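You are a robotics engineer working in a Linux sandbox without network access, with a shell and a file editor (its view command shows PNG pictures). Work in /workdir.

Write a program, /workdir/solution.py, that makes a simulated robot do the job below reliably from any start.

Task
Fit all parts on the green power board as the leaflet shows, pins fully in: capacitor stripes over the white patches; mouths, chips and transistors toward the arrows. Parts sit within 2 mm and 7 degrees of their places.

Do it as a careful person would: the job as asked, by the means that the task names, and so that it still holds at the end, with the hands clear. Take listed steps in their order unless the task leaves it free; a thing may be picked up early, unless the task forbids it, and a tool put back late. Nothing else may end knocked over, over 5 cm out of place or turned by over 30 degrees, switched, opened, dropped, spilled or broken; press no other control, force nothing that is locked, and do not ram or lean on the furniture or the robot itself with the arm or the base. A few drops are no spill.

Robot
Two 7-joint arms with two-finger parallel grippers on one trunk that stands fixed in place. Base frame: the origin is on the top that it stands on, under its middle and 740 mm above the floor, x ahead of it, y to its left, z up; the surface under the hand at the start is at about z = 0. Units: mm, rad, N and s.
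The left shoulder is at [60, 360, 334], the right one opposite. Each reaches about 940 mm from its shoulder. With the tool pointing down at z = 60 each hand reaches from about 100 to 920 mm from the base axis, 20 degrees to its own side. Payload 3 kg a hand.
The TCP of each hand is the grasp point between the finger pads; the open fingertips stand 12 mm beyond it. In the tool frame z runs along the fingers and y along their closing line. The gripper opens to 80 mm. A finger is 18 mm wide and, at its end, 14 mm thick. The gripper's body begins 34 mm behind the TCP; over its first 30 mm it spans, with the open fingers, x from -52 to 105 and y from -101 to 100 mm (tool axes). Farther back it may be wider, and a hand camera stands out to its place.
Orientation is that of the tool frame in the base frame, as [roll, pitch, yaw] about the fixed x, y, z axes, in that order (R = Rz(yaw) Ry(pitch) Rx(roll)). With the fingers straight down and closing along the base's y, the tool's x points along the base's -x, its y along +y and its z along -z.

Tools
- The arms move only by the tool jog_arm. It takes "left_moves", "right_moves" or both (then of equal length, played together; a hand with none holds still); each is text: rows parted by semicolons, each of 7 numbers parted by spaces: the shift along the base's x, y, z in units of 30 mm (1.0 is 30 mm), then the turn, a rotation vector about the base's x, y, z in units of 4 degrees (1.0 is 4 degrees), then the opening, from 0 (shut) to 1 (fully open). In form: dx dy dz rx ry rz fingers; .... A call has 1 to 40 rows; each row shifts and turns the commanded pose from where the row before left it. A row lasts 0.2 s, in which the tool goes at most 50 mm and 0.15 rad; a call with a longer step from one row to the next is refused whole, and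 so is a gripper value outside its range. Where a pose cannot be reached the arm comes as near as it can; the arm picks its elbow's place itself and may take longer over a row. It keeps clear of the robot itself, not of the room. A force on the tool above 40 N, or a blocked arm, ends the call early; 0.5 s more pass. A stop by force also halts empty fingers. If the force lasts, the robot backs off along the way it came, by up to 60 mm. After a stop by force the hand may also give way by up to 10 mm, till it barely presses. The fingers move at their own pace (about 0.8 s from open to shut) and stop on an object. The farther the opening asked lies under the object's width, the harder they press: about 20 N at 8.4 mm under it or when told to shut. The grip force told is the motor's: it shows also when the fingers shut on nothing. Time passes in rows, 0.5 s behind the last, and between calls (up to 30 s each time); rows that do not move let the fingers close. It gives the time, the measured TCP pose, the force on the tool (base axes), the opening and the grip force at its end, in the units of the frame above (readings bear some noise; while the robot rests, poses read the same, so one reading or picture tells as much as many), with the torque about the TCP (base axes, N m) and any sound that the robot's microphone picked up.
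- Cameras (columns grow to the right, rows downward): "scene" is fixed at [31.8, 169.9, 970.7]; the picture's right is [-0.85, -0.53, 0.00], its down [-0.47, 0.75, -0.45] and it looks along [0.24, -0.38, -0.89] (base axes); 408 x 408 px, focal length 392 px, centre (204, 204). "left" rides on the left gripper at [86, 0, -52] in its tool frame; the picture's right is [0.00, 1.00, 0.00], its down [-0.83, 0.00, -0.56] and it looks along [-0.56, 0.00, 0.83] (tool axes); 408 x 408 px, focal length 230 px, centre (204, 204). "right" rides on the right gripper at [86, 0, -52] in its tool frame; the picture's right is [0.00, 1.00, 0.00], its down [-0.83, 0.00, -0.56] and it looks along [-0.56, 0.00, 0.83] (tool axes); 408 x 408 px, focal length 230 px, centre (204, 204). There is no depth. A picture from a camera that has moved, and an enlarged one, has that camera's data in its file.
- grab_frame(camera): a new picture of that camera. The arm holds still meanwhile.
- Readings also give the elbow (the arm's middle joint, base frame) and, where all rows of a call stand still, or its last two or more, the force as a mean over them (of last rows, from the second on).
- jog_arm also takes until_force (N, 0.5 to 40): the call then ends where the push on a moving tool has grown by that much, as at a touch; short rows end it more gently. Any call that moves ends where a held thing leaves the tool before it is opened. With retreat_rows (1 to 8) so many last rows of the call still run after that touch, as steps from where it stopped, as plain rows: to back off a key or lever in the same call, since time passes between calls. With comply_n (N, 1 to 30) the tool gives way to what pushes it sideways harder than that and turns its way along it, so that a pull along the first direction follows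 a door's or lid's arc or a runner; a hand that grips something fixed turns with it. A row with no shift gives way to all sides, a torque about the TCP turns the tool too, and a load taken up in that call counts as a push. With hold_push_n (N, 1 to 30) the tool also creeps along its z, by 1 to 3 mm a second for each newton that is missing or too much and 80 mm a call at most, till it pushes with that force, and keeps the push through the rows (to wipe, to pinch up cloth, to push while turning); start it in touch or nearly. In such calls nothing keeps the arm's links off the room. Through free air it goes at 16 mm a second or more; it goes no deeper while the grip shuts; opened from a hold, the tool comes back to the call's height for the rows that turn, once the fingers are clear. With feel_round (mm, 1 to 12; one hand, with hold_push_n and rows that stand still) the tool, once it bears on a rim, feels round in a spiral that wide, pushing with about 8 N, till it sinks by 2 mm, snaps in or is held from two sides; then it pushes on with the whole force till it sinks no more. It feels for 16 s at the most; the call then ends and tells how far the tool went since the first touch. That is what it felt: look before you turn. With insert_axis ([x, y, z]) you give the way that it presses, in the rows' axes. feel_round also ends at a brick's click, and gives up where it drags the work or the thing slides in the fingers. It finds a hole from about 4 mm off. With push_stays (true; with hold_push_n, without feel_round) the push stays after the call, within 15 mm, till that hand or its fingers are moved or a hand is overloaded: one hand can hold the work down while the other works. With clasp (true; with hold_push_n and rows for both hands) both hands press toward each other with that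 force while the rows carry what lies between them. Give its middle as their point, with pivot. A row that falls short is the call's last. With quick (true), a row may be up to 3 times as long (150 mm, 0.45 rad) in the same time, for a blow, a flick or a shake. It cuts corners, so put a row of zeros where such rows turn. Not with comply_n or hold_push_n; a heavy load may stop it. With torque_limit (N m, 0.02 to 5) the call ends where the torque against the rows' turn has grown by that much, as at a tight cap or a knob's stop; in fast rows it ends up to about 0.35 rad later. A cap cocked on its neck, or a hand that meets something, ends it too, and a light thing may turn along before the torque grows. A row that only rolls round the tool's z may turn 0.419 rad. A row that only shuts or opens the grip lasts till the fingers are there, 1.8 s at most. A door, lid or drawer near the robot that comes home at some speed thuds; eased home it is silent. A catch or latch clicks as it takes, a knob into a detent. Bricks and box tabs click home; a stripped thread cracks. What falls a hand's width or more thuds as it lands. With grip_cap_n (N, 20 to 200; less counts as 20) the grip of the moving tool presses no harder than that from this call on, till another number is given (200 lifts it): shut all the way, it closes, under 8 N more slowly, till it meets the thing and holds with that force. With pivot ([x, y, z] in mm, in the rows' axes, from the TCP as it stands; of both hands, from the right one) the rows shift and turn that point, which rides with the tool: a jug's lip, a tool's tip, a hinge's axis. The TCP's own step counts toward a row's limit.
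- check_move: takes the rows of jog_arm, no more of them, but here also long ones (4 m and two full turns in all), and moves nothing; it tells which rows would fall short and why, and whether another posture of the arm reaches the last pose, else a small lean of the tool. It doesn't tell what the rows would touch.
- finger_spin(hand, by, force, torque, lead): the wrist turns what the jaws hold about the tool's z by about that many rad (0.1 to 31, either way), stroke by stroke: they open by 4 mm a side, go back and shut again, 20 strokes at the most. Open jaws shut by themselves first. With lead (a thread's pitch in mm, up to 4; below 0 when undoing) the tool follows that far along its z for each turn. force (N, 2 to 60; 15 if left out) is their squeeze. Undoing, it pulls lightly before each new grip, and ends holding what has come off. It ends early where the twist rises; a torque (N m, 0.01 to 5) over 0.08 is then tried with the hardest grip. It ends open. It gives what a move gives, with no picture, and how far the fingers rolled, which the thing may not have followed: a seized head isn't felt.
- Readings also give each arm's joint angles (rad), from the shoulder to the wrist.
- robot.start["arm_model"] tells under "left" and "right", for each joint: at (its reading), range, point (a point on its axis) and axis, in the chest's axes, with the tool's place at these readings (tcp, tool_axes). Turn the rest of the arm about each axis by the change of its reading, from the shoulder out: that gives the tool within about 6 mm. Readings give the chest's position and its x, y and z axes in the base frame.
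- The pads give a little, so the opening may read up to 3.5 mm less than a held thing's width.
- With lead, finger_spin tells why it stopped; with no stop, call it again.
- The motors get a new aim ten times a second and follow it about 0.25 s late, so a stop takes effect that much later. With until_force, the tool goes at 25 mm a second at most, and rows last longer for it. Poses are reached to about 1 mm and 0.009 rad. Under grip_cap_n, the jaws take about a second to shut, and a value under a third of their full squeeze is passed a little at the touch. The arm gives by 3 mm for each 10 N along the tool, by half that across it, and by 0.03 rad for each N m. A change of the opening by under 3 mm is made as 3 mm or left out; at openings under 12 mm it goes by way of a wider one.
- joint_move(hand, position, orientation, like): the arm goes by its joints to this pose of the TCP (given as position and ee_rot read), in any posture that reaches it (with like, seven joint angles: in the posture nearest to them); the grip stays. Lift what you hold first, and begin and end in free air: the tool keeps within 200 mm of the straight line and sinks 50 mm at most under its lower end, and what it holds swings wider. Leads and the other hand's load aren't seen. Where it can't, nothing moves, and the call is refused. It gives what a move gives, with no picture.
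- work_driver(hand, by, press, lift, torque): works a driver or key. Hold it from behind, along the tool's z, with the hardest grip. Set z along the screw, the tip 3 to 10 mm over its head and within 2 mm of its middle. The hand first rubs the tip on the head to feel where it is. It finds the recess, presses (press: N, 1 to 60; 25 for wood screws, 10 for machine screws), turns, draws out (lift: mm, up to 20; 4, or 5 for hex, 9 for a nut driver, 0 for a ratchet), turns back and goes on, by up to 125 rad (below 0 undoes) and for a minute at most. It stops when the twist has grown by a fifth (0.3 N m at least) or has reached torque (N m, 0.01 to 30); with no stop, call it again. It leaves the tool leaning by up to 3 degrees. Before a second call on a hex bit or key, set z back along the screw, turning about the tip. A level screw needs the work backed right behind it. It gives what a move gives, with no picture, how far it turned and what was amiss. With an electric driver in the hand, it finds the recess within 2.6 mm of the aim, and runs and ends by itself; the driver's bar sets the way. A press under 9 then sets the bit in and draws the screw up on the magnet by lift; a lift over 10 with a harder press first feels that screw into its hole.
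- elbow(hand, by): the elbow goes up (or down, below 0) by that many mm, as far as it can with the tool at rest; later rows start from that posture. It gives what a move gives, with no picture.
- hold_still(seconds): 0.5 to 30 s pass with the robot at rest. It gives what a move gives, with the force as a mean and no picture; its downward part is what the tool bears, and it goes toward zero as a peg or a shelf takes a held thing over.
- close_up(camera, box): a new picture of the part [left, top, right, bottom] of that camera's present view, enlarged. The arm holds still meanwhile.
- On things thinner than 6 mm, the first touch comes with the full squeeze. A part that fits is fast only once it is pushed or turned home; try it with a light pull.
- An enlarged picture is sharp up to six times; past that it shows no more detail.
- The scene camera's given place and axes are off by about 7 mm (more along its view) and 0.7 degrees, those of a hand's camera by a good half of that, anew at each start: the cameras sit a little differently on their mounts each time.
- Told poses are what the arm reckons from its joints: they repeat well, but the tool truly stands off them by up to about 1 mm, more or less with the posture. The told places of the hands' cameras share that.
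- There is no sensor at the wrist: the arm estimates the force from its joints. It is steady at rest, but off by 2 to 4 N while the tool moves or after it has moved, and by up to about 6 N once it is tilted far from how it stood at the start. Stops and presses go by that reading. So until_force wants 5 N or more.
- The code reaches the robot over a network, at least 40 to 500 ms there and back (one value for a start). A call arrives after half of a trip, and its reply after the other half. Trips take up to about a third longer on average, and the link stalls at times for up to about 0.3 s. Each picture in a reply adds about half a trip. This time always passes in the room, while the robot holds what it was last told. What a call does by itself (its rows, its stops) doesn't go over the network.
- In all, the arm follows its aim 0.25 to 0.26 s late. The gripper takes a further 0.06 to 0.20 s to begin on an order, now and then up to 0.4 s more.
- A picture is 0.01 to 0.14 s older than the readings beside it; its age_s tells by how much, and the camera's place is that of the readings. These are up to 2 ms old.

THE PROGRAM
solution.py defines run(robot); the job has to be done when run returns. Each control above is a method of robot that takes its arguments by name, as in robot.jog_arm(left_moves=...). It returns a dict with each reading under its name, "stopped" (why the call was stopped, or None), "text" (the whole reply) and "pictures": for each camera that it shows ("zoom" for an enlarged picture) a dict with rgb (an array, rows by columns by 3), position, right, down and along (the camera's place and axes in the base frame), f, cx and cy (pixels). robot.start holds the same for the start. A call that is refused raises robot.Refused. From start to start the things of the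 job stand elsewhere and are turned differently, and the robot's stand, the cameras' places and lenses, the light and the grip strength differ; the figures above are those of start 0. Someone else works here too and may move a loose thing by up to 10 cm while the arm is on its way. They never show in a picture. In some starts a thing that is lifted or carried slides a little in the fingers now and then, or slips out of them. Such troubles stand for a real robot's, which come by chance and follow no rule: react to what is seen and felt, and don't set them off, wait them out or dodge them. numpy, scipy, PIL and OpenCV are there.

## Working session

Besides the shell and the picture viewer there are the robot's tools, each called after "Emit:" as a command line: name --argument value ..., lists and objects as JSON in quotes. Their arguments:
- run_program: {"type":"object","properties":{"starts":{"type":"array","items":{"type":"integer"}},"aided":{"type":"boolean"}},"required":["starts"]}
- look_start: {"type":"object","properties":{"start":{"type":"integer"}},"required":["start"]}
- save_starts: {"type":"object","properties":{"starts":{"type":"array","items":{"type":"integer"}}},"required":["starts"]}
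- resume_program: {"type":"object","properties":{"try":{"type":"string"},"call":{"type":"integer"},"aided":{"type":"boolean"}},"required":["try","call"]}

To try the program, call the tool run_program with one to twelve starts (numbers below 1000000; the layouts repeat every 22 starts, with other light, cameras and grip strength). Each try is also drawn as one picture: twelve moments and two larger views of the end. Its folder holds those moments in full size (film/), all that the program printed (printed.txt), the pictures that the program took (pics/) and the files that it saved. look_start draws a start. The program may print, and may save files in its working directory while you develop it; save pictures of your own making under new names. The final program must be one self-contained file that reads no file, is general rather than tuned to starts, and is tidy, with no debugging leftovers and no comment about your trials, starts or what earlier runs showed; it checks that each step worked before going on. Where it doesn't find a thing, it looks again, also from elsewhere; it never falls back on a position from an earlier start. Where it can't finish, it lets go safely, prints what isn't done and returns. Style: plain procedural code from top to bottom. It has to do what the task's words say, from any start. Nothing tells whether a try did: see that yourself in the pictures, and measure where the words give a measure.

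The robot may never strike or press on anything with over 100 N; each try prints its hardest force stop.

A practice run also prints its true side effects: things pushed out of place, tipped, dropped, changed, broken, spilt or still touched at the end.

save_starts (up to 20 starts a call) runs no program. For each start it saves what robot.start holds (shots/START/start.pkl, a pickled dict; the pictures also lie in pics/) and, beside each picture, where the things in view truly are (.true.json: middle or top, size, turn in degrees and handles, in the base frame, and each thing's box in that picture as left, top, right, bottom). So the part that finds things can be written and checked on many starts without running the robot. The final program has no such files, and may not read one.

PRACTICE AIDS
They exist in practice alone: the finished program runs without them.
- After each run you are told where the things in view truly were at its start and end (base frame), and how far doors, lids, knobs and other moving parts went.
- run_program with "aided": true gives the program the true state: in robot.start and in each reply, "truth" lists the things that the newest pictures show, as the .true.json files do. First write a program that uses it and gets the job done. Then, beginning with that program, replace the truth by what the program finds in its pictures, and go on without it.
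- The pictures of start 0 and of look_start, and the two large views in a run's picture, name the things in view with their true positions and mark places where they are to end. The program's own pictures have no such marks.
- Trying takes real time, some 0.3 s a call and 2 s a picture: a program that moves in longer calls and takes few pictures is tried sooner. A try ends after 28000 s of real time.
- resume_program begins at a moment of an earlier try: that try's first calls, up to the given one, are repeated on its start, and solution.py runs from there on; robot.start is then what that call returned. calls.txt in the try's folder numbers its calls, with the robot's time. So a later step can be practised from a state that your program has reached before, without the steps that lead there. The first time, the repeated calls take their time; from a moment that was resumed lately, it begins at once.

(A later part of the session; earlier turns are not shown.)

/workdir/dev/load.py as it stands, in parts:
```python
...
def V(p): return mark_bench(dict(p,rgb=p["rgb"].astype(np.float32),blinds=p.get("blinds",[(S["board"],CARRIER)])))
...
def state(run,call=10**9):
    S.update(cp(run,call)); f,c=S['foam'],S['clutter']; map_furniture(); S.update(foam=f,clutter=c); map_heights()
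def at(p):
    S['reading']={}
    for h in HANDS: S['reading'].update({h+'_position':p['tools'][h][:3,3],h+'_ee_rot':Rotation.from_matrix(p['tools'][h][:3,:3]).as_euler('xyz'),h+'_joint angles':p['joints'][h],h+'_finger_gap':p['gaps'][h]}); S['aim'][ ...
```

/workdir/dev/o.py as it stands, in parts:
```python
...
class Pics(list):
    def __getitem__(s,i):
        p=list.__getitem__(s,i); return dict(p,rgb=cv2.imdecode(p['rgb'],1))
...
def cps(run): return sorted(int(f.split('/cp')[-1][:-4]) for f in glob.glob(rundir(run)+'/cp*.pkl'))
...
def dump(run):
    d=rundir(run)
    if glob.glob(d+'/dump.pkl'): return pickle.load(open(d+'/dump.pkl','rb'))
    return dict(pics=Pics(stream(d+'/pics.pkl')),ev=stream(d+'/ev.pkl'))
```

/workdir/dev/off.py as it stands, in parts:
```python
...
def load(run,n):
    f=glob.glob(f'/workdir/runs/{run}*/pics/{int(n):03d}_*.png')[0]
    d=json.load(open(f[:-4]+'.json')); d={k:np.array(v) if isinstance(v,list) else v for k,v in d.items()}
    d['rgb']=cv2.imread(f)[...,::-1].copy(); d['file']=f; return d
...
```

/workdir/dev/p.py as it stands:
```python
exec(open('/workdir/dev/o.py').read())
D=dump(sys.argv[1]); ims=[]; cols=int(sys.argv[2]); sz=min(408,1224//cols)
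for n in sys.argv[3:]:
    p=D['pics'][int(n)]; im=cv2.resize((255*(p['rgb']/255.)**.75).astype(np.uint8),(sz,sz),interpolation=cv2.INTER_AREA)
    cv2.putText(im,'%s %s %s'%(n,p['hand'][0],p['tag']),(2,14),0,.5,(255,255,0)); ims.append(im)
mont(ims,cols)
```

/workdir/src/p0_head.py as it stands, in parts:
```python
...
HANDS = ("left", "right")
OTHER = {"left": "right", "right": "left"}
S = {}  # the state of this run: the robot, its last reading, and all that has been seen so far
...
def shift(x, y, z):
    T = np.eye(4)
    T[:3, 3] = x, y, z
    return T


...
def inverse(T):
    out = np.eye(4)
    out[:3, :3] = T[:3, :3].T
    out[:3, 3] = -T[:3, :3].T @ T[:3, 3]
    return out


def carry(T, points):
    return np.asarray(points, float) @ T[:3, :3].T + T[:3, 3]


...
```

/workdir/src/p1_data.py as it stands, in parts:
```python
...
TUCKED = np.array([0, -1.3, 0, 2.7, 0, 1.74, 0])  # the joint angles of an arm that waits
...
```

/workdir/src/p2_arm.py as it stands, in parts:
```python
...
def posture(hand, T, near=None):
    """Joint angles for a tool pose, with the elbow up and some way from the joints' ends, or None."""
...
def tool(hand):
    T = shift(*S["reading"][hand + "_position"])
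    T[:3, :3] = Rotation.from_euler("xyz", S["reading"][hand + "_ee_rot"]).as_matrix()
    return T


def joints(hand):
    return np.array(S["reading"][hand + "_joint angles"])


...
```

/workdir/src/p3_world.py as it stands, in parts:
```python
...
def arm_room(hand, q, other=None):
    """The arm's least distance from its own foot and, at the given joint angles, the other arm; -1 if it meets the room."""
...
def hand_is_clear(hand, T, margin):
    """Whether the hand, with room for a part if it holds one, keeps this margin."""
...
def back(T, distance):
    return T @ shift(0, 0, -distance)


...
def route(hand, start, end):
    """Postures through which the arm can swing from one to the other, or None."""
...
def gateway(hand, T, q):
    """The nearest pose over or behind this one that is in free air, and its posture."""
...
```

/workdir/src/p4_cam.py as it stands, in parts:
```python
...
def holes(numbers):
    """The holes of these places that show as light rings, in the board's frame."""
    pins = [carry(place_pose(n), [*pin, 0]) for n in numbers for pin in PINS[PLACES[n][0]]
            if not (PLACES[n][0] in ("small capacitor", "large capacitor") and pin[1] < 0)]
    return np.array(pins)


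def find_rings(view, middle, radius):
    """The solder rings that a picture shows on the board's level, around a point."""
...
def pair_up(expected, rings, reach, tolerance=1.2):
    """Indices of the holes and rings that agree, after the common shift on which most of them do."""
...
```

```bash
cd /workdir; awk '$1>=236' runs/020_start4/log.txt | cut -c1-190 | head -60
```

```text
 236  570  set_in 0 -> True  p63-65 
 237  570  sits 0 pic66 -> True   
 237  570  CONFIRM 0 True truth True d0.2 y1 t0 z18
 237  570  RESULT 0 True 428s examine4 pry2 put_down1 inspect4 survey1 LOST1 STOP1 travel2
 237  570  ===== 3 fuse holder
 237  570  seating_grips 3 -> [65 {l seat w12 c0.6 -0.0 0.0 15.0 sl0 cl-0}]   
 237  570  --- locate fuse holder
 240  578  examine <fuse ho 265 -494 16 t1 s100 c0.53 e0.39 p0.00> -> [[4 <fuse ho 264 -494 17 t1 s173 c0.92 e0.78 p0.00>] pic67] T:d1 dz-1 t0 p67-67 
 240  578  choose_grip -> {r pry w32+10 c2.2 -0.0 -2.4 16.5 sl24 cl-90}   
 243  585  look_again -> <fuse ho 264 -494 17 t1 s321 c0.82 e0.65 p0.00> T:d1 dz-1 t0 p68-68 
 243  585  choose_grip -> {r pry w32+10 c2.4 0.0 2.4 16.5 sl24 cl90}   
 247  594  take_hold -> True g17.8/31.0  
 248  594   own_fit -> <fuse ho -1 -0 9 t156 s122 c0.65 e0.46 p0.00>   
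 249  599   follow r True  off [0.1 0.5 0.1] F [3.8, 0.4, -1.5] 
 250  599    own_fit -> <fuse ho -1 -0 8 t156 s49 c0.37 e0.20 p0.00>   
 250  599   has_slipped -> True  p70-70 
 252  604   follow r True  off [-0.   0.4  0.1] F [1.6, 1.9, 1.5] 
 252  604  pry -> (263 -495 12) g17.8/41.8 p69-70 
 252  604  --- locate fuse holder
 255  611  examine <fuse ho 258 -497 18 t40 s500 c1.00 e1.00 p0.00> -> [[4 <fuse ho 258 -496 17 t1 s173 c0.93 e0.78 p0.00>] pic71] T:d0 dz-1 t1 p71-71 
 255  611  choose_grip -> None   
 255  611  --- locate fuse holder
 257  618  examine <fuse ho 37 -11 8 t174 s71 c0.52 e0.35 p0.00> -> [[4 <fuse ho 44 -15 6 t92 s100 c0.65 e0.26 p0.05>] pic72] T:d527 dz-9 t1 p72-72 
 257  618  choose_grip -> None   
 257  618  --- locate fuse holder
 259  623  examine <fuse ho 335 -350 17 t180 s105 c0.87 e0.11 p0.00> -> None T:d165 dz4 t1 p73-73 
 261  630  examine <fuse ho 15 -40 13 t2 s75 c0.76 e0.15 p0.00> -> [[4 <fuse ho 45 -27 14 t71 s129 c0.74 e0.26 p0.00>] pic74] T:d515 dz-1 t1 p74-74 
 261  630  choose_grip -> None   
 261  630  --- locate fuse holder
 263  636  examine <fuse ho 286 -381 17 t180 s103 c0.93 e0.05 p0.00> -> None T:d118 dz4 t1 p75-75 
 265  642  examine <fuse ho 258 -496 17 t1 s500 c1.00 e1.00 p0.00> -> [[4 <fuse ho 258 -496 17 t1 s172 c0.93 e0.77 p0.00>] pic76] T:d0 dz-1 t1 p76-76 
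 265  642  choose_grip -> None   
 265  642  --- locate fuse holder
 267  649  examine <fuse ho 44 -15 6 t92 s500 c1.00 e1.00 p0.00> -> None T:d527 dz-9 t1 p77-77 
 269  654  examine <fuse ho 45 -27 14 t71 s500 c1.00 e1.00 p0.00> -> None T:d515 dz-1 t1 p78-78 
 271  661  examine <fuse ho 258 -496 17 t1 s500 c1.00 e1.00 p0.00> -> [[4 <fuse ho 258 -497 17 t1 s176 c0.95 e0.79 p0.00>] pic79] T:d1 dz-1 t1 p79-79 
 271  661  choose_grip -> {r pry w12+10 c11.1 0.0 -0.0 14.5 sl0 cl180}   
 271  661  travel right (258 -498 68) -> False   
 271  661  choose_grip -> None   
 271  661  --- locate fuse holder
 273  666  examine <fuse ho 258 -497 17 t1 s500 c1.00 e1.00 p0.00> -> [[4 <fuse ho 258 -497 17 t1 s173 c0.93 e0.78 p0.00>] pic80] T:d1 dz-1 t1 p80-80 
 273  666  choose_grip -> None   
 273  666  --- locate fuse holder
 275  671  examine <fuse ho 258 -497 17 t1 s500 c1.00 e1.00 p0.00> -> [[4 <fuse ho 258 -496 17 t1 s172 c0.93 e0.78 p0.00>] pic81] T:d0 dz-1 t1 p81-81 
 275  671  choose_grip -> None   
 275  671  --- locate fuse holder
 277  675  examine <fuse ho 258 -496 17 t1 s500 c1.00 e1.00 p0.00> -> [[4 <fuse ho 258 -496 17 t1 s172 c0.93 e0.78 p0.00>] pic82] T:d0 dz-1 t1 p82-82 
 277  675  choose_grip -> None   
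 277  675  --- locate fuse holder
 279  679  examine <fuse ho 258 -496 17 t1 s500 c1.00 e1.00 p0.00> -> [[4 <fuse ho 258 -496 17 t1 s173 c0.93 e0.79 p0.00>] pic83] T:d1 dz-1 t1 p83-83 
 279  679  choose_grip -> None   
 279  679  --- locate fuse holder
 281  683  examine <fuse ho 258 -496 17 t1 s500 c1.00 e1.00 p0.00> -> [[4 <fuse ho 258 -496 17 t1 s172 c0.92 e0.78 p0.00>] pic84] T:d0 dz-1 t1 p84-84 
 281  683  choose_grip -> None   
 281  683  --- locate fuse holder
 283  688  examine <fuse ho 258 -496 17 t1 s500 c1.00 e1.00 p0.00> -> [[4 <fuse ho 258 -497 17 t1 s172 c0.92 e0.78 p0.00>] pic85] T:d1 dz-1 t1 p85-85 
 283  688  choose_grip -> None   
 283  688  --- locate fuse holder
 285  692  examine <fuse ho 258 -497 17 t1 s500 c1.00 e1.00 p0.00> -> [[4 <fuse ho 258 -496 17 t1 s173 c0.93 e0.78 p0.00>] pic86] T:d0 dz-1 t1 p86-86 
 285  692  choose_grip -> None   
```

```bash
cd /workdir; awk '$1>=238' runs/020_start5/log.txt | cut -c1-170 | grep -v "look_again\|own_fit" | head -90
```

```text
 238  362  examine <relay 379 64 15 t90 s500 c1.00 e1.00 p0.00> -> [[4 <relay 379 64 15 t90 s106 c0.79 e0.41 p0.80>] pic48] T:d2 dz-13 t90 p48-48 
 238  362  choose_grip -> None   
 238  362  RESULT 0 False 232s examine16 put_down1 inspect2
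 238  362  ===== 3 fuse holder
 238  362  seating_grips 3 -> [31 {r seat w12 c1.3 1.2 0.0 14.9 sl12 cl-0}]   
 238  362  --- locate fuse holder
 241  368  examine <fuse ho 488 -608 6 t90 s119 c0.91 e0.25 p0.08> -> [[4 <fuse ho 488 -609 6 t92 s192 c0.93 e0.56 p0.94>] pic49] T:d1 dz0 t90 p49-49 
 241  368  choose_grip -> {r moveR w33+10 c3.8 -1.4 7.0 1.3 sl92 cl89}   
 245  378  choose_grip -> {r moveR w33+10 c3.9 1.4 -7.2 1.5 sl90 cl-91}   
 249  384  take_hold -> True g60.3/32.1  
 255  395   follow r False 12 off [0.5 1.  5.3] F [-0.8, -0.8, 12.1] 
 256  396   follow r False 7 off [ 0.5  1.  17. ] F [-0.5, 1.3, 3.2] 
 258  399  put_down -> None   
 258  399  --- locate fuse holder
 260  401  examine <fuse ho 420 141 24 t90 s500 c1.00 e1.00 p0.00> -> [[4 <fuse ho 412 149 8 t179 s125 c0.89 e0.45 p0.43>] pic51] T:d0 dz1 t137 p51-51 
 260  401  choose_grip -> {l move w32+6 c5.0 0.0 0.0 2.5 sl180 cl90}   
 266  413  choose_grip -> {l move w32+10 c4.4 0.0 0.0 2.5 sl180 cl90}   
 270  420  take_hold -> True g31.2/43.1  
 279  434  put_down -> None   
 279  434  --- locate fuse holder
 281  436  examine <fuse ho 200 -80 9 t180 s500 c1.00 e1.00 p0.00> -> [[4 <fuse ho 207 -76 6 t88 s100 c0.45 e0.50 p0.49>] pic53] T:d3 dz-0 t90 p53-53 
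 281  436  choose_grip -> {l hand over w32+10 c3.1 -0.0 -8.5 -2.5 sl90 cl90}   
 285  443  --- locate fuse holder
 288  446  examine <fuse ho 207 -76 6 t88 s500 c1.00 e1.00 p0.00> -> [[4 <fuse ho 205 -76 6 t88 s167 c0.85 e0.60 p0.48>] pic55] T:d4 dz0 t90 p55-55 
 288  446  choose_grip -> {l hand over w32+10 c3.1 -0.0 -8.9 -2.5 sl90 cl90}   
 292  452  --- locate fuse holder
 295  455  examine <fuse ho 205 -76 6 t88 s500 c1.00 e1.00 p0.00> -> [[4 <fuse ho 205 -75 6 t89 s100 c0.43 e0.50 p0.53>] pic57] T:d4 dz0 t90 p57-57 
 295  455  choose_grip -> {l move w32+10 c4.5 -0.0 -7.8 8.5 sl90 cl-90}   
 299  464  --- locate fuse holder
 299  464    travel left (259 -44 157) -> False   
 299  464    travel left (268 -75 157) -> False   
 299  464     travel left (230 360 438) -> False   
 304  478  examine <fuse ho 205 -75 6 t89 s500 c1.00 e1.00 p0.00> -> [[4 <fuse ho 206 -79 6 t92 s188 c0.91 e0.55 p0.95>] pic59] T:d2 dz0 t90 p59-59 
 304  478  choose_grip -> {r move w32+10 c5.1 0.0 8.5 7.0 sl100 cl90}   
 308  484  choose_grip -> {r move w32+10 c5.1 0.0 8.7 7.0 sl100 cl90}   
 312  490  take_hold -> True g42.1/30.9  
 319  499   follow r False 7 off [-1.1  0.2  9.3] F [-1.2, 1.0, 3.1] 
 321  502  put_down -> None   
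 321  502  --- locate fuse holder
 323  504  examine <fuse ho 219 100 16 t90 s500 c1.00 e1.00 p0.00> -> [[4 <fuse ho 220 100 6 t92 s188 c0.93 e0.54 p0.89>] pic61] T:d1 dz0 t90 p61-61 
 323  504  choose_grip -> {r moveR w33+10 c3.1 -1.9 7.4 15.0 sl92 cl-90}   
 328  514  choose_grip -> {r moveR w33+10 c3.1 -2.0 7.4 15.0 sl91 cl-90}   
 334  522  take_hold -> False g42.1/42.7  
 334  522  --- locate fuse holder
 337  525  examine <fuse ho 220 100 6 t91 s500 c1.00 e1.00 p0.00> -> [[4 <fuse ho 269 103 6 t93 s169 c0.83 e0.44 p0.87>] pic63] T:d1 dz0 t90 p63-63 
 337  525  choose_grip -> {r moveR w33+10 c3.4 1.3 6.9 1.1 sl93 cl-90}   
 341  533  choose_grip -> {r moveR w33+10 c3.4 1.2 6.9 1.2 sl92 cl-90}   
 345  539  take_hold -> True g42.1/32.3  
 353  553  put_down -> None   
 353  553  --- locate fuse holder
 355  556  examine <fuse ho 180 0 7 t90 s500 c1.00 e1.00 p0.00> -> [[4 <fuse ho 180 0 6 t92 s187 c0.92 e0.55 p0.90>] pic65] T:d1 dz0 t90 p65-65 
 355  556  choose_grip -> {l hand over w32+10 c2.6 0.0 8.2 -1.4 sl100 cl-90}   
 361  568  --- locate fuse holder
 364  572  examine <fuse ho 180 0 6 t92 s500 c1.00 e1.00 p0.00> -> [[4 <fuse ho 177 0 6 t89 s180 c0.94 e0.59 p0.53>] pic67] T:d4 dz0 t90 p67-67 
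 364  572  choose_grip -> {l hand over w32+10 c3.2 -0.0 -7.8 -2.5 sl90 cl90}   
 368  579  choose_grip -> {l hand over w32+10 c2.6 -0.0 -5.9 -1.0 sl100 cl90}   
 374  587  take_hold -> True g30.8/43.3  
 381  598   measure_held [pic69 pic70] -> {l hand over w32+10 c2.6 -2.0 0.3 -3.4 sl149 cl90}   
 382  600    meeting -> None   
 382  600   meet left -> False   
 382  600  hand_over -> {l hand over w32+10 c2.6 -2.0 0.3 -3.4 sl149 cl90} g30.8/21.3 p69-70 
 388  611   follow l False 7 off [ 0.2 -0.1  5.1] F [0.3, 0.3, 4.4] 
 390  613  put_down -> None   
 390  613  --- locate fuse holder
 393  616  examine <fuse ho 200 -80 14 t180 s500 c1.00 e1.00 p0.00> -> [[4 <fuse ho 205 -79 6 t94 s182 c0.95 e0.57 p0.60>] pic71] T:d4 dz0 t90 p71-71 
 393  616  choose_grip -> {l move w32+10 c4.7 0.0 10.0 2.7 sl75 cl-90}   
 397  622  --- locate fuse holder
 399  624  examine <fuse ho 205 -79 6 t94 s500 c1.00 e1.00 p0.00> -> None T:d79 dz0 t90 p73-73 
 401  630  examine <fuse ho 37 -12 6 t94 s102 c0.77 e0.10 p0.00> -> None T:d125 dz0 t90 p74-74 
 406  642  examine <fuse ho 553 -746 13 t3 s39 c0.51 e0.18 p0.00> -> None T:d776 dz5 t90 p75-75 
 409  649  examine <fuse ho 269 -67 16 t89 s4 c0.32 e0.17 p0.00> -> None T:d144 dz10 t90 p76-76 
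 411  658  examine <fuse ho 395 -5 6 t90 s39 c0.42 e0.06 p0.00> -> [[4 <fuse ho 467 -17 9 t180 s132 c0.96 e0.32 p0.00>] pic77] T:d349 dz5 t90 p77-77 
 411  658  choose_grip -> {l slide w0+0 c9.0 1.5 6.0 -10.5 sl180 cl89}   
 416  670  choose_grip -> None   
 416  670  --- locate fuse holder
 419  674  examine <fuse ho 440 -9 6 t92 s500 c1.00 e1.00 p0.00> -> None T:d325 dz0 t90 p79-79 
 421  677  examine <fuse ho 462 -5 6 t87 s26 c0.39 e0.05 p0.00> -> [[4 <fuse ho 387 -14 9 t180 s131 c0.99 e0.27 p0.01>] pic80] T:d272 dz5 t90 p80-80 
 421  677  choose_grip -> None   
 421  677  --- locate fuse holder
 423  683  examine <fuse ho 387 -14 9 t180 s500 c1.00 e1.00 p0.00> -> [[4 <fuse ho 388 -9 13 t11 s27 c0.13 e0.27 p0.00>] pic81] T:d275 dz5 t90 p81-81 
 423  683  choose_grip -> None   
 423  683  --- locate fuse holder
 425  687  examine <fuse ho 388 -9 13 t11 s500 c1.00 e1.00 p0.00> -> None T:d275 dz5 t90 p82-82 
 429  696  examine <fuse ho 138 -728 8 t177 s74 c0.75 e0.28 p0.01> -> None T:d632 dz5 t90 p83-83 
 432  704  examine <fuse ho 442 -97 16 t84 s31 c0.38 e0.26 p0.25> -> [[4 <fuse ho 442 -89 16 t90 s19 c0.14 e0.26 p0.53>] pic84] T:d314 dz10 t90 p84-84 
 432  704  choose_grip -> None   
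 432  704  --- locate fuse holder
 434  710  examine <fuse ho 442 -89 16 t90 s500 c1.00 e1.00 p0.00> -> [[4 <fuse ho 441 -88 16 t90 s28 c0.31 e0.27 p0.54>] pic85] T:d314 dz10 t90 p85-85 
 434  710  choose_grip -> None   
 434  710  RESULT 3 False 348s examine23 put_down5 travel3
```

```bash
cd /workdir; ls -l --time-style=full-iso runs/020_start4/cp*.pkl runs/020_start5/cp*.pkl | awk '{print $7,$9}' | cut -c1-8,19- | sort | awk 'NR%6==1'; ls -l --time-style=full-iso runs/020_start*/log.txt runs/020_start*/solution.py | awk '{print $7,$9}'; cat runs/020_start5/printed.txt | tail -3; tail -3 runs/020_start5/calls.txt | cut -c1-200; nproc; ps aux | head -20 | cut -c1-150
```

```text
09:17:26 runs/020_start5/cp56.pkl
09:23:23 runs/020_start5/cp212.pkl
09:23:57 runs/020_start5/cp224.pkl
09:24:30 runs/020_start5/cp236.pkl
09:27:25 runs/020_start5/cp292.pkl
09:30:40 runs/020_start5/cp361.pkl
09:32:31 runs/020_start5/cp397.pkl
09:33:53 runs/020_start4/cp279.pkl
09:34:28 runs/020_start4/cp287.pkl
09:38:31 runs/020_start5/cp473.pkl
09:40:26.943269586 runs/020_start4/log.txt
09:14:19.010889706 runs/020_start4/solution.py
09:39:28.123267437 runs/020_start5/log.txt
09:14:20.193507976 runs/020_start5/solution.py
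TypeError: unsupported operand type(s) for -: 'NoneType' and 'float'

missing [0, 3, 5] cpu 173
488 815.6 s jog_arm
489 816.6 s jog_arm
490 818.2 s jog_arm
2
USER       PID %CPU %MEM    VSZ   RSS TTY      STAT START   TIME COMMAND
root         1  0.2  0.3  65380 13336 ?        S<Ll 06:25   0:31 /process_api --firecracker-init --addr 0.0.0.0:2024 --max-ws-buffer-size 32768 --bloc
root         2  0.0  0.0      0     0 ?        S    06:25   0:00 [kthreadd]
root         3  0.0  0.0      0     0 ?        S    06:25   0:00 [pool_workqueue_release]
root         4  0.0  0.0      0     0 ?        I<   06:25   0:00 [kworker/R-rcu_gp]
root         5  0.0  0.0      0     0 ?        I<   06:25   0:00 [kworker/R-sync_wq]
root         6  0.0  0.0      0     0 ?        I<   06:25   0:00 [kworker/R-kvfree_rcu_reclaim]
root         7  0.0  0.0      0     0 ?        I<   06:25   0:00 [kworker/R-slub_flushwq]
root         8  0.0  0.0      0     0 ?        I<   06:25   0:00 [kworker/R-netns]
root        10  0.0  0.0      0     0 ?        I<   06:25   0:00 [kworker/0:0H-kblockd]
root        12  0.0  0.0      0     0 ?        I    06:25   0:00 [kworker/u8:0-ext4-rsv-conversion]
root        13  0.0  0.0      0     0 ?        I<   06:25   0:00 [kworker/R-mm_percpu_wq]
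root        14  0.0  0.0      0     0 ?        S    06:25   0:00 [ksoftirqd/0]
root        15  0.0  0.0      0     0 ?        I    06:25   0:00 [rcu_preempt]
root        16  0.0  0.0      0     0 ?        S    06:25   0:00 [rcu_exp_par_gp_kthread_worker/0]
root        17  0.0  0.0      0     0 ?        S    06:25   0:00 [rcu_exp_gp_kthread_worker]
root        18  0.0  0.0      0     0 ?        S    06:25   0:00 [migration/0]
root        19  0.0  0.0      0     0 ?        I<   06:25   0:00 [kworker/R-vmap_drain]
root        20  0.0  0.0      0     0 ?        I<   06:25   0:00 [kworker/R-vmap_drain_helpers]
root        21  0.0  0.0      0     0 ?        S    06:25   0:00 [cpuhp/0]
```

```bash
cd /workdir; python3 dev/p.py 020_start5 4 0 1 2 3 48 49 51 53 59 63 77 84
```

```text
(no output)
```

View /workdir/v/a.png

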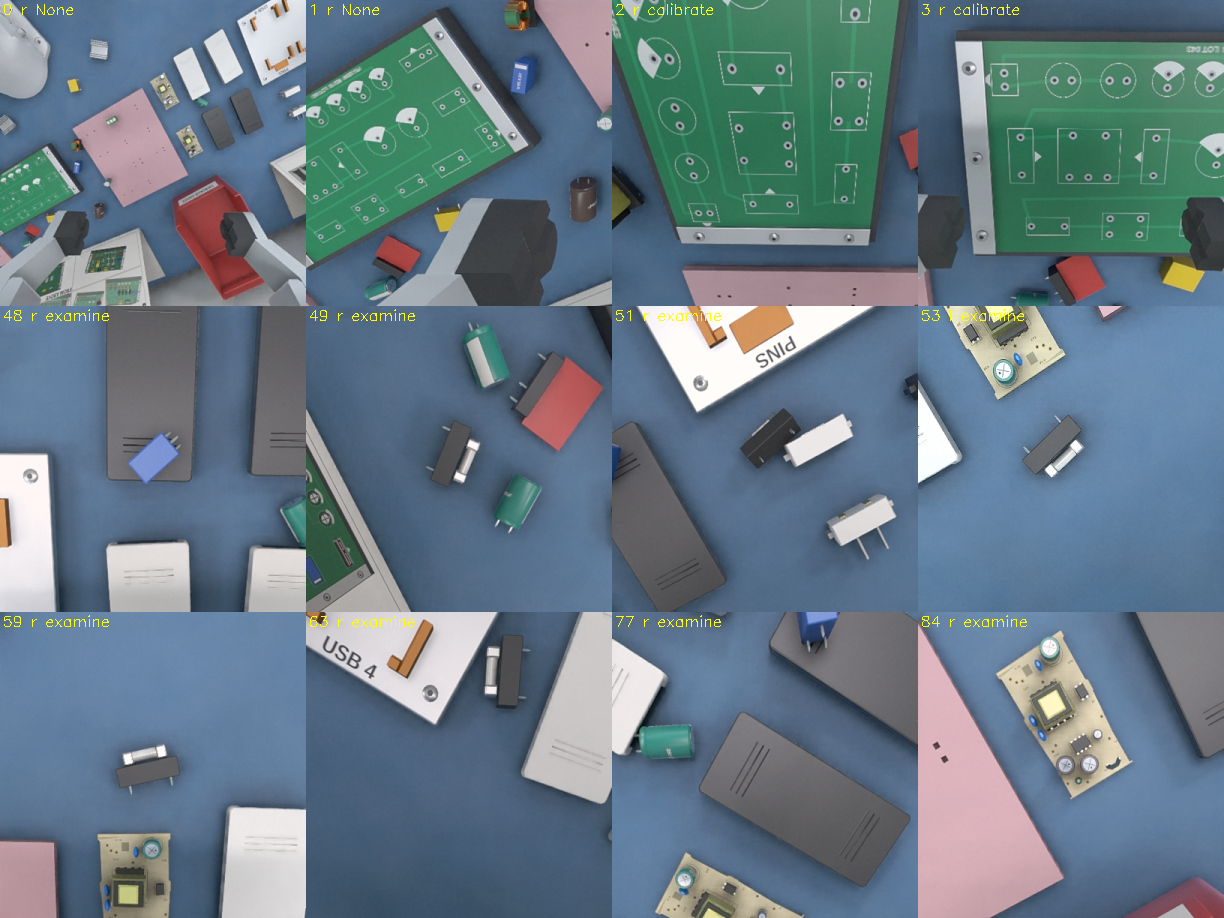

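```bash
cd /workdir; for r in runs/012_start*; do ls -l --time-style=full-iso $r/solution.py $r/calls.txt | awk '{print $7,$9}' | cut -c1-8,19-; tail -1 $r/calls.txt; done; ls runs/012_start0; ls shots | tr '\n' ' '; free -m
```

```text
00:00:00 runs/012_start0/calls.txt
07:25:42 runs/012_start0/solution.py
14 24.8 s joint_move
00:00:00 runs/012_start12/calls.txt
07:25:43 runs/012_start12/solution.py
153 294.2 s close_up
00:00:00 runs/012_start15/calls.txt
07:25:43 runs/012_start15/solution.py
136 203.9 s close_up
00:00:00 runs/012_start7/calls.txt
07:25:42 runs/012_start7/solution.py
194 294.2 s close_up
calls.txt
dump.pkl
film
film.png
pics
printed.txt
solution.py
0 1 10 11 12 13 14 15 16 17 18 19 2 20 21 3 4 5 6 7 8 9                total        used        free      shared  buff/cache   available
Mem:            3984         339        3619          13         246        3645
Swap:              0           0           0
```

```bash
cd /workdir; ls -l --time-style=full-iso runs/012_start*/dump.pkl runs/011_start*/{dump.pkl,solution.py} runs/013_start*/{dump.pkl,solution.py} 2>/dev/null| awk '{print $7,$9}' | cut -c1-8,19-; for r in runs/011_start* runs/013_start*; do tail -1 $r/calls.txt; done; cat runs/012_start7/printed.txt | tail -5 | cut -c1-300
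```

```text
07:10:26 runs/011_start0/dump.pkl
07:10:11 runs/011_start0/solution.py
07:13:30 runs/011_start4/dump.pkl
07:10:11 runs/011_start4/solution.py
07:26:13 runs/012_start0/dump.pkl
07:30:23 runs/012_start12/dump.pkl
07:29:18 runs/012_start15/dump.pkl
07:30:29 runs/012_start7/dump.pkl
08:03:51 runs/013_start15/dump.pkl
07:49:20 runs/013_start15/solution.py
08:23:05 runs/013_start4/dump.pkl
07:49:19 runs/013_start4/solution.py
7 10.3 s close_up
97 177.3 s close_up
454 790.4 s joint_move
892 2213.9 s jog_arm
   REFUSED joint_move left it found no way there; nothing moved
no side large capacitor
no side heat sink
times {'joint_move': (113, 174), 'jog_arm': (46, 48), 'close_up': (62, 52)} sim 294.0
wall 284.614440202713
```

```bash
cd /workdir; python3 dev/p.py 020_start4 4 67 68 69 70 71 0 8 9 ; ls shots/4 shots/4/pics; python3 - <<'E'
import json,glob,numpy as np
for s in (4,5,10,13,14,16,18,20):
    things={}
    for f in glob.glob(f'/workdir/shots/{s}/pics/*.true.json')+glob.glob(f'/workdir/shots/{s}/*.true.json'):
        d=json.load(open(f))
        d=d if isinstance(d,list) else d.get('things',d)
        for x in d:
            if 'centre' in x: things[(x['name'],tuple(x['centre']))]=x
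    for x in things.values():
        if 'foam' in x['name'] or 'pad' in x['name'] or (x.get('tilt',90)<25 and x.get('foot_top_z',[0])[0]>1.5 and x['foot_top_z'][0]<9): print(s,x['name'],x['centre'],x.get('yaw'),x.get('tilt'),x.get('size'),x.get('foot_top_z'))
E
```

```text
shots/4:
pics
start.pkl

shots/4/pics:
000_left.json
000_left.png
000_left.true.json
000_right.json
000_right.png
000_right.true.json
000_scene.json
000_scene.png
000_scene.true.json
4 fuse holder [265.0, -494.0, 15.0] 112.0 0 [32.0, 12.0, 22.0] [4.0, 26.0]
4 blue relay [446.0, 174.0, 17.0] -113.0 0 [29.0, 13.0, 26.0] [4.0, 30.0]
5 green terminal [276.0, -229.0, 16.0] -91.0 0 [24.0, 13.0, 24.0] [4.0, 28.0]
5 small capacitor [405.0, -323.0, 19.0] -26.0 0 [16.0, 16.0, 30.0] [4.0, 34.0]
5 ring choke [284.0, -339.0, 19.0] -29.0 4 [28.0, 18.0, 33.0] [2.0, 37.0]
10 blue relay [381.0, -60.0, 16.0] -152.0 2 [29.0, 13.0, 26.0] [3.0, 29.0]
10 orange terminal [396.0, -502.0, 16.0] -85.0 0 [16.0, 13.0, 24.0] [3.0, 28.0]
13 green terminal [266.0, 170.0, 16.0] -68.0 1 [24.0, 13.0, 24.0] [4.0, 29.0]
13 large transformer [260.0, -207.0, 20.0] 152.0 3 [36.0, 34.0, 35.0] [2.0, 39.0]
14 drum inductor [318.0, -426.0, 17.0] 180.0 0 [18.0, 18.0, 26.0] [4.0, 30.0]
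14 large transformer [451.0, -636.0, 21.0] 30.0 0 [36.0, 34.0, 35.0] [3.0, 39.0]
16 fuse holder [257.0, -155.0, 14.0] 99.0 0 [32.0, 12.0, 22.0] [3.0, 25.0]
16 small capacitor [302.0, 320.0, 18.0] 0.0 0 [16.0, 16.0, 30.0] [4.0, 33.0]
18 ring choke [225.0, 144.0, 20.0] 29.0 1 [28.0, 18.0, 33.0] [3.0, 37.0]
20 large capacitor [264.0, 329.0, 24.0] -93.0 0 [25.0, 25.0, 40.0] [4.0, 45.0]
```

View /workdir/v/a.png

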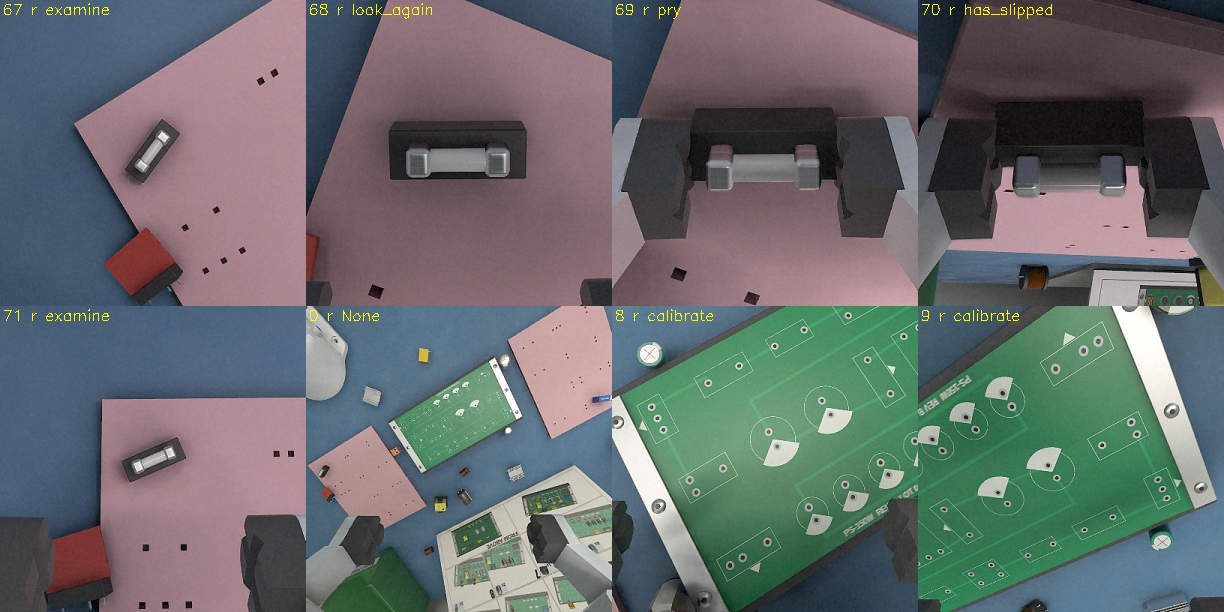

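```bash
cd /workdir; head -32 runs/020_start5/log.txt | cut -c1-170; python3 dev/p.py 020_start5 4 6 7 8 9 10 11 12 13 20 21 22 23
```

```text
  13   24  calibrate right -> True  p2-5 
  26   53    REFUSED joint_move left [ 367. -352.  198.] it found no way there; nothing moved
  27   60    follow l False  off [-3.4 -2.4 -4.7] F [0.8, -1.5, 1.0] left hand out of reach, approached as far as the arm can: row 24 (row 24: the arm would meet the othe
  27   60   travel left (367 -352 198) -> False   
  37   78  calibrate left -> False  p6-13 
  40   82   scan (161 -147 0) -> None  p14-14 
  42   89   scan (471 -147 0) -> None  p15-15 
  46  102   scan (470 -407 0) -> None  p16-16 
  48  108   scan (160 -407 0) -> None  p17-17 
  50  114   scan (160 -667 0) -> None  p18-18 
  52  119   scan (470 -667 0) -> None  p19-19 
  54  125   scan (470 -927 0) -> None  p20-20 
  56  130   scan (160 -927 0) -> None  p21-21 
  56  130  survey -> None  p14-21 cpu29
  56  130  ===== 0 relay
  56  130  seating_grips 0 -> [45 {r seat w29 c1.5 0.0 2.4 19.5 sl24 cl90}]   
  56  130  --- locate relay
  58  136  examine <relay 332 -369 15 t2 s109 c0.53 e0.34 p0.00> -> [[4 <relay 332 -370 15 t0 s85 c0.67 e0.34 p0.00>] pic22] T:d0 dz0 t0 p22-22 
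  58  136  choose_grip -> {l seat w13+6 c2.6 -2.4 0.0 22.0 sl24 cl-0}   
  63  147  look_again -> <relay 333 -374 16 t80 s122 c0.50 e0.30 p0.21> T:d4 dz2 t0 p23-23 
  63  147  choose_grip -> {l hand over w13+10 c2.9 5.9 -0.0 -3.5 sl100 cl180}   
  67  153  take_hold -> True g12.5/79.9  
  74  163   measure_held [pic24 pic25] -> {l hand over w13+10 c2.9 1.0 -2.3 -1.4 sl113 cl-180}   
  77  167   take_hold -> True g12.5/24.4  
  79  172  hand_over -> {r seat w29 c1.5 0.0 2.4 22.0 sl24 cl90} g21.4/24.4 p24-25 
  91  190   measure_held [pic26 pic27 pic28] -> {r seat w29 c1.5 0.9 0.0 21.6 sl19 cl90}   
  91  190   own_fit -> <relay -3 1 10 t161 s110 c0.70 e0.25 p0.00>   
  91  190  inspect -> {r seat w29 c1.5 0.9 0.0 21.6 sl19 cl90} g60.3/24.4 p26-28 
  96  198   sight_place -> (320 -440 22)  p29-29 
  98  199    own_fit -> <relay -3 1 10 t161 s36 c0.18 e0.32 p0.00>   
  98  199   has_slipped -> False  p30-30 
 104  206    follow r False 6 off [ 0.4 -0.   7.1] F [-0.2, 0.6, 2.7] 
```

View /workdir/v/a.png

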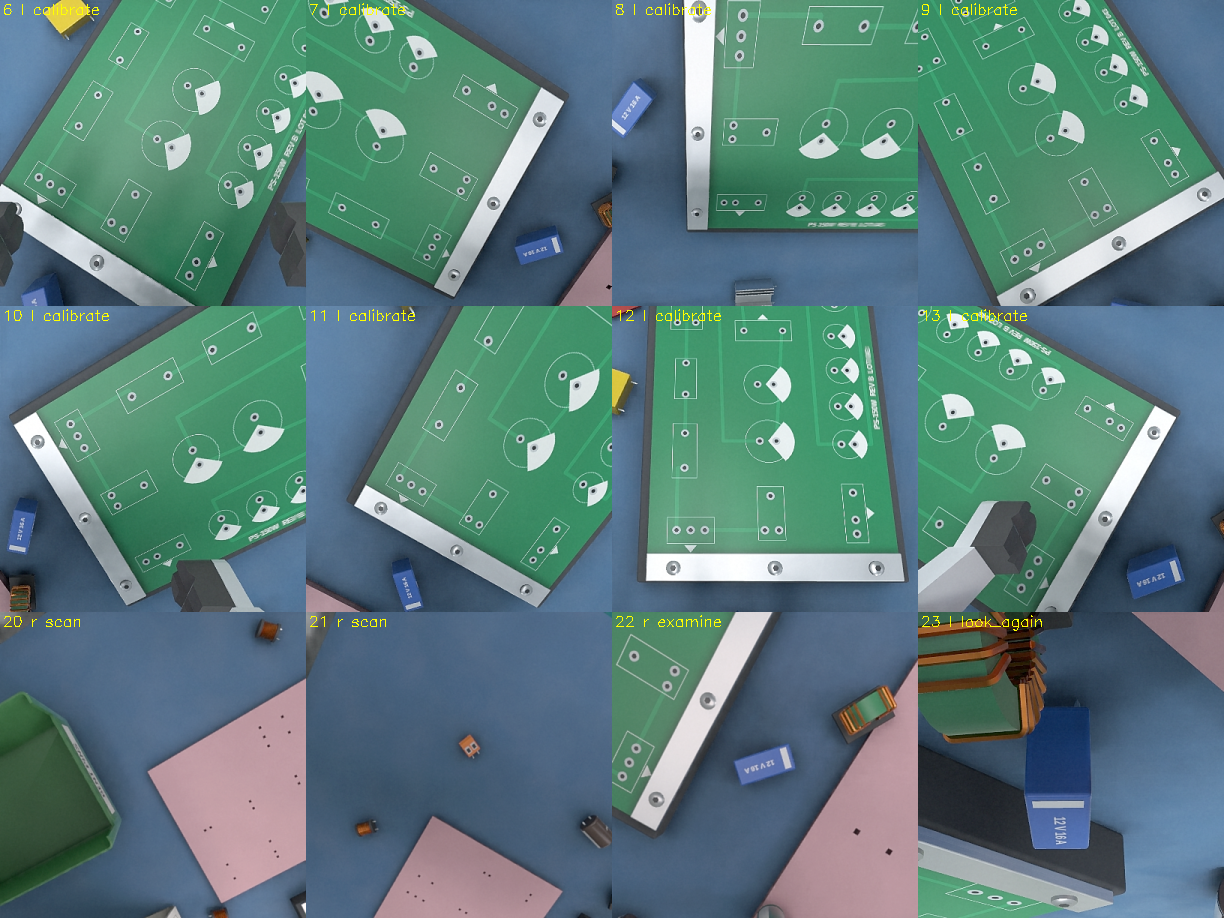

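```bash
cd /workdir; cat > dev/x3.py <<'E'
exec(open('/workdir/dev/load.py').read())
run='020_start5'; state(run,56); D=dump(run)
print(S['board'][:3,3],np.degrees(np.arctan2(S['board'][1,0],S['board'][0,0])), [ (h,S['board of'][h][:3,3],np.degrees(np.arctan2(S['board of'][h][1,0],S['board of'][h][0,0]))) for h in HANDS])
pattern=holes(range(19))
for n in range(2,14):
    v=V(D['pics'][n]); rings=find_rings(v,v['target'],130)
    print(n,len(rings),[len(pair_up(carry(B,pattern),rings,16,2.5)[0]) for B in (S['board'],S['board of']['left'])],[len(pair_up(carry(B,pattern),rings,40,2.5)[0]) for B in (S['board'],)])
    i,j=pair_up(carry(S['board'],pattern),rings,40,2.5); print('    ',(rings[j]-carry(S['board'],pattern)[i]).mean(0))
E
python3 dev/x3.py
```

```text
[ 320.21 -536.79    0.  ] -90.07380756084514 [('left', array([ 322.73, -540.94,    0.  ]), np.float64(-90.63330311336854)), ('right', array([ 320.21, -536.79,    0.  ]), np.float64(-90.07380756084514))]
2 27 [24, 24] [24]
     [ 2.18 -4.12  0.  ]
3 27 [24, 24] [24]
     [4.33 1.97 0.  ]
4 26 [24, 24] [24]
     [-4.07 -1.76  0.  ]
5 27 [25, 25] [25]
     [-1.79  4.96  0.  ]
6 27 [11, 11] [11]
     [0.35 4.76 0.  ]
7 18 [7, 7] [7]
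     [ 5.86 -3.85  0.  ]
8 19 [7, 7] [7]
     [1.36 0.58 0.  ]
9 28 [8, 8] [8]
     [4.12 0.47 0.  ]
10 21 [7, 7] [7]
     [-1.69  2.35  0.  ]
11 16 [7, 7] [7]
     [-0.47  1.79  0.  ]
12 27 [10, 9] [10]
     [0.56 2.73 0.  ]
13 23 [8, 9] [8]
     [ 6.77 -1.63  0.  ]
```

```bash
cd /workdir; cat >> dev/x3.py <<'E'
for n in (12,6,3):
    v=V(D['pics'][n]); rings=find_rings(v,v['target'],130); p=carry(inverse(S['board']),rings)[:,:2]
    print(n,[tuple(int(round(a)) for a in q) for q in p[np.lexsort(p.T[::-1])]])
print([tuple(int(round(a)) for a in q[:2]) for q in pattern[np.lexsort(pattern[:,:2].T[::-1])]])
E
python3 dev/x3.py | tail -4
```

```text
12 [(-113, -49), (-110, 49), (-110, 58), (-110, 41), (-110, 5), (-110, -3), (-104, -49), (-100, -58), (-90, 1), (-87, -49), (-72, 53), (-56, -45), (-54, 6), (-49, 53), (-30, -45), (-21, 53), (-14, 6), (-10, -69), (-4, -45), (2, 53), (23, -45), (27, -12), (27, 14), (34, 47), (34, 60), (37, 1), (48, -49)]
6 [(-124, 48), (-116, -50), (-114, 57), (-114, 48), (-114, 40), (-114, 4), (-114, -4), (-107, -50), (-103, -58), (-93, 0), (-91, -50), (-75, 52), (-59, -46), (-57, 5), (-52, 52), (-33, -46), (-25, 52), (-18, 5), (-14, -69), (-7, -46), (-2, 52), (19, -46), (23, -13), (23, 13), (29, 46), (33, 0), (55, -14)]
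3 [(-17, 10), (-7, -40), (7, -62), (18, -40), (22, -8), (22, 17), (28, 49), (28, 61), (31, 4), (42, -44), (48, 49), (48, 61), (51, 18), (52, -44), (53, -10), (63, 18), (73, -10), (74, -44), (75, 18), (78, 55), (84, -44), (96, 4), (100, 55), (105, -9), (105, 17), (113, -48), (113, -40)]
[(-109, -48), (-107, -4), (-107, 4), (-107, 38), (-107, 46), (-107, 54), (-101, -48), (-87, 0), (-85, -48), (-70, 50), (-55, -44), (-53, 5), (-48, 50), (-30, -44), (-22, 50), (-15, 5), (-5, -44), (0, 50), (20, -44), (24, -13), (24, 13), (30, 44), (30, 56), (44, -48), (50, 44), (50, 56), (53, 14), (54, -48), (55, -14), (65, 14), (75, -14), (76, -48), (77, 14), (80, 50), (86, -48), (102, 50), (107, -13), (107, 13), (115, -52), (115, -44)]
```

```bash
cd /workdir; grep -h "follow.*False  off\|travel\|park\|REFUSED" runs/020_start*/log.txt | cut -c1-230 | head -30; python3 - <<'E'
import json,glob,numpy as np,pickle
st=pickle.load(open('/workdir/shots/4/start.pkl','rb')); print(st['arm_model']['left']['range'])
n=0
for s in range(22):
    things={}
    for f in glob.glob(f'/workdir/shots/{s}/pics/*.true.json'):
        d=json.load(open(f)); d=d if isinstance(d,list) else d.get('things',d)
        for x in d:
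            if 'centre' in x: things[(x['name'],tuple(x['centre']))]=x
    for x in things.values():
        n+=1
        if x.get('foot_top_z',[0])[0]>8.5 and 'board' not in x['name']: print(s,x['name'],x['centre'],x.get('tilt'),x.get('foot_top_z'),end=' | ')
print(n)
E
```

```text
  81  213   travel right (230 -360 438) -> False   
 151  393   follow l False  off [-0.1 -0.1 -0.3] F [2.7, 0.7, 0.1] left hand out of reach, approached as far as the arm can: row 6 (row 6: joint 7 at its end (1 is at the shoulder); short by 0
 162  415    travel left (360 108 156) -> False   
 219  539   follow l False  off [-0.2  0.5 -0.6] F [4.3, 1.5, 1.2] left hand out of reach, approached as far as the arm can: row 6 (row 6: joint 7 at its end (1 is at the shoulder); short by 0
 237  570  RESULT 0 True 428s examine4 pry2 put_down1 inspect4 survey1 LOST1 STOP1 travel2
 271  661  travel right (258 -498 68) -> False   
 291  705  RESULT 3 False 134s examine20 pry1 travel1
 340  813   follow l False  off [-0.1  0.5  0.1] F [3.9, 0.4, -0.2] left hand out of reach, approached as far as the arm can: row 6 (row 6: joint 7 at its end (1 is at the shoulder); short by 0
  26   53    REFUSED joint_move left [ 367. -352.  198.] it found no way there; nothing moved
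  27   60    follow l False  off [-3.4 -2.4 -4.7] F [0.8, -1.5, 1.0] left hand out of reach, approached as far as the arm can: row 24 (row 24: the arm would meet the other arm; short by 6
  27   60   travel left (367 -352 198) -> False   
 299  464    travel left (259 -44 157) -> False   
 299  464    travel left (268 -75 157) -> False   
 299  464     travel left (230 360 438) -> False   
 434  710  RESULT 3 False 348s examine23 put_down5 travel3
[[-2.86234, 2.86234], [-1.72788, 1.72788], [-2.86234, 2.86234], [0.10472, 3.03687], [-2.86234, 2.86234], [-0.57596, 3.12414], [-3.64774, 2.07694]]
352
```

```bash
cd /workdir; cat > dev/x3.py <<'E'
exec(open('/workdir/dev/load.py').read())
for run,call in (('020_start5',299),('020_start4',81)):
    state(run,call); D=dump(run)
    n=max(i for i in range(len(D['pics'])) if list.__getitem__(D['pics'],i)['call']<=call); p=D['pics'][n]; at(p); print(run,n,p['call'],p['tag'],p['hand'],cps(run)[:8])
    h=p['hand']; print(joints(h),tool(h)[:3,3],tool(h)[:3,2],'room',arm_room(h,joints(h),joints(OTHER[h])),arm_room(h,joints(h)))
    for d in (0,30,60,100,150,220):
        for gate in (shift(0,0,d)@tool(h),back(tool(h),d)):
            a=posture(h,gate,joints(h)); print(d,a if a is None else (a.round(2),arm_room(h,a,joints(OTHER[h])).round() if arm_room(h,a)>0 else -1),hand_is_clear(h,gate,20))
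    g=gateway(h,tool(h),joints(h)); print(g[1], g[1] is not None and route(h,g[1],TUCKED))
E
python3 dev/x3.py; awk '$1>=70 && $1<=90' runs/020_start4/log.txt | cut -c1-150
```

```text
020_start5 58 299 look_again left [56, 208, 210, 212, 214, 216, 218, 220]
[1.24 0.33 0.   2.5  0.05 0.33 1.42] [206.2 -76.5  59. ] [-0.02  0.01 -1.  ] room 147.28217709480816 252.66005164629973
0 (array([1.25, 0.32, 0.  , 2.5 , 0.05, 0.33, 1.42]), np.float64(146.0)) True
0 (array([1.25, 0.32, 0.  , 2.5 , 0.05, 0.33, 1.42]), np.float64(146.0)) True
30 (array([ 1.25,  0.24, -0.  ,  2.52,  0.05,  0.41,  1.43]), np.float64(146.0)) True
30 (array([ 1.25,  0.24, -0.  ,  2.51,  0.05,  0.41,  1.43]), np.float64(146.0)) True
60 (array([ 1.25,  0.15, -0.01,  2.52,  0.04,  0.48,  1.44]), np.float64(144.0)) True
60 (array([ 1.25,  0.16, -0.01,  2.52,  0.04,  0.48,  1.43]), np.float64(145.0)) True
100 (array([ 1.26,  0.05, -0.01,  2.52,  0.03,  0.59,  1.44]), np.float64(144.0)) True
100 (array([ 1.25,  0.06, -0.01,  2.51,  0.03,  0.59,  1.44]), np.float64(145.0)) True
150 (array([ 1.26, -0.06, -0.02,  2.49,  0.02,  0.73,  1.45]), np.float64(126.0)) True
150 (array([ 1.25, -0.05, -0.02,  2.48,  0.02,  0.73,  1.44]), np.float64(125.0)) True
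220 (array([ 1.26, -0.18, -0.02,  2.42,  0.02,  0.92,  1.46]), np.float64(118.0)) True
220 (array([ 1.25, -0.17, -0.02,  2.41,  0.02,  0.92,  1.45]), np.float64(117.0)) True
[1.24 0.33 0.   2.5  0.05 0.33 1.42] None
020_start4 28 81 look_again right [54, 72, 131, 162, 237, 252, 255, 257]
[ 0.96  0.77 -0.01  1.59 -0.04  0.98 -3.33] [444.1 169.4  68.7] [-0.08 -0.18 -0.98] room 194.09204498723375 486.3108014848216
0 (array([ 0.96,  0.77, -0.01,  1.59, -0.04,  0.98, -3.33]), np.float64(195.0)) False
0 (array([ 0.96,  0.77, -0.01,  1.59, -0.04,  0.98, -3.33]), np.float64(195.0)) False
30 (array([ 0.96,  0.72, -0.01,  1.6 , -0.04,  1.03, -3.33]), np.float64(173.0)) True
30 (array([ 0.96,  0.74, -0.01,  1.56, -0.04,  1.04, -3.33]), np.float64(173.0)) False
60 (array([ 0.96,  0.67, -0.01,  1.6 , -0.04,  1.08, -3.33]), np.float64(153.0)) True
60 (array([ 0.96,  0.71, -0.01,  1.53, -0.04,  1.1 , -3.33]), np.float64(152.0)) True
100 (array([ 0.96,  0.61, -0.01,  1.58, -0.04,  1.15, -3.33]), np.float64(130.0)) True
100 (array([ 0.96,  0.68, -0.01,  1.48, -0.04,  1.19, -3.33]), np.float64(127.0)) True
150 (array([ 0.96,  0.55, -0.01,  1.55, -0.04,  1.24, -3.33]), np.float64(108.0)) True
150 (array([ 0.97,  0.66, -0.01,  1.38, -0.04,  1.31, -3.33]), np.float64(103.0)) True
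220 (array([ 0.96,  0.49, -0.01,  1.46, -0.04,  1.39, -3.34]), np.float64(95.0)) True
220 (array([ 0.97,  0.67, -0.  ,  1.18, -0.03,  1.49, -3.33]), np.float64(86.0)) True
[ 0.96  0.72 -0.01  1.6  -0.04  1.03 -3.33] [array([ 0.62, -0.57, -0.  ,  2.14, -0.02,  1.53, -1.09]), array([ 0.  , -1.3 ,  0.  ,  2.7 ,  0.  ,  1.74,  0.  ])]
  70  186    own_fit -> <relay -0 -0 8 t180 s20 c0.21 e0.16 p0.00>   
  70  186   has_slipped -> True  p26-26 
  72  190   follow l True  off [ 0.4 -0.3 -0.2] F [1.0, 1.8, 0.9] 
  72  190  pry -> (444 170 19) g23.5/80.0 p25-26 
  72  190  --- locate relay
  75  194  examine <relay 441 162 26 t48 s500 c1.00 e1.00 p0.00> -> [[4 <relay 440 160 19 t0 s115 c0.68 e0.68 p0.00>] pic27] T:d1 dz-0 t5 p27-27 
  75  194  choose_grip -> {r pry w13+10 c-1.0 -1.2 0.0 16.9 sl12 cl-0}   
  81  213  look_again -> <relay 441 160 20 t3 s276 c0.72 e0.71 p0.00> T:d0 dz1 t5 p28-28 
  81  213  choose_grip -> {l pry w13+10 c1.7 3.4 0.0 20.9 sl35 cl-0}   
  81  213   travel right (230 -360 438) -> False   
  87  232  look_again -> <relay 441 159 19 t3 s252 c0.74 e0.75 p0.00> T:d1 dz0 t5 p29-29 
  87  232  choose_grip -> {r pry w13+10 c-0.5 -1.2 0.0 14.4 sl12 cl-0}   
```

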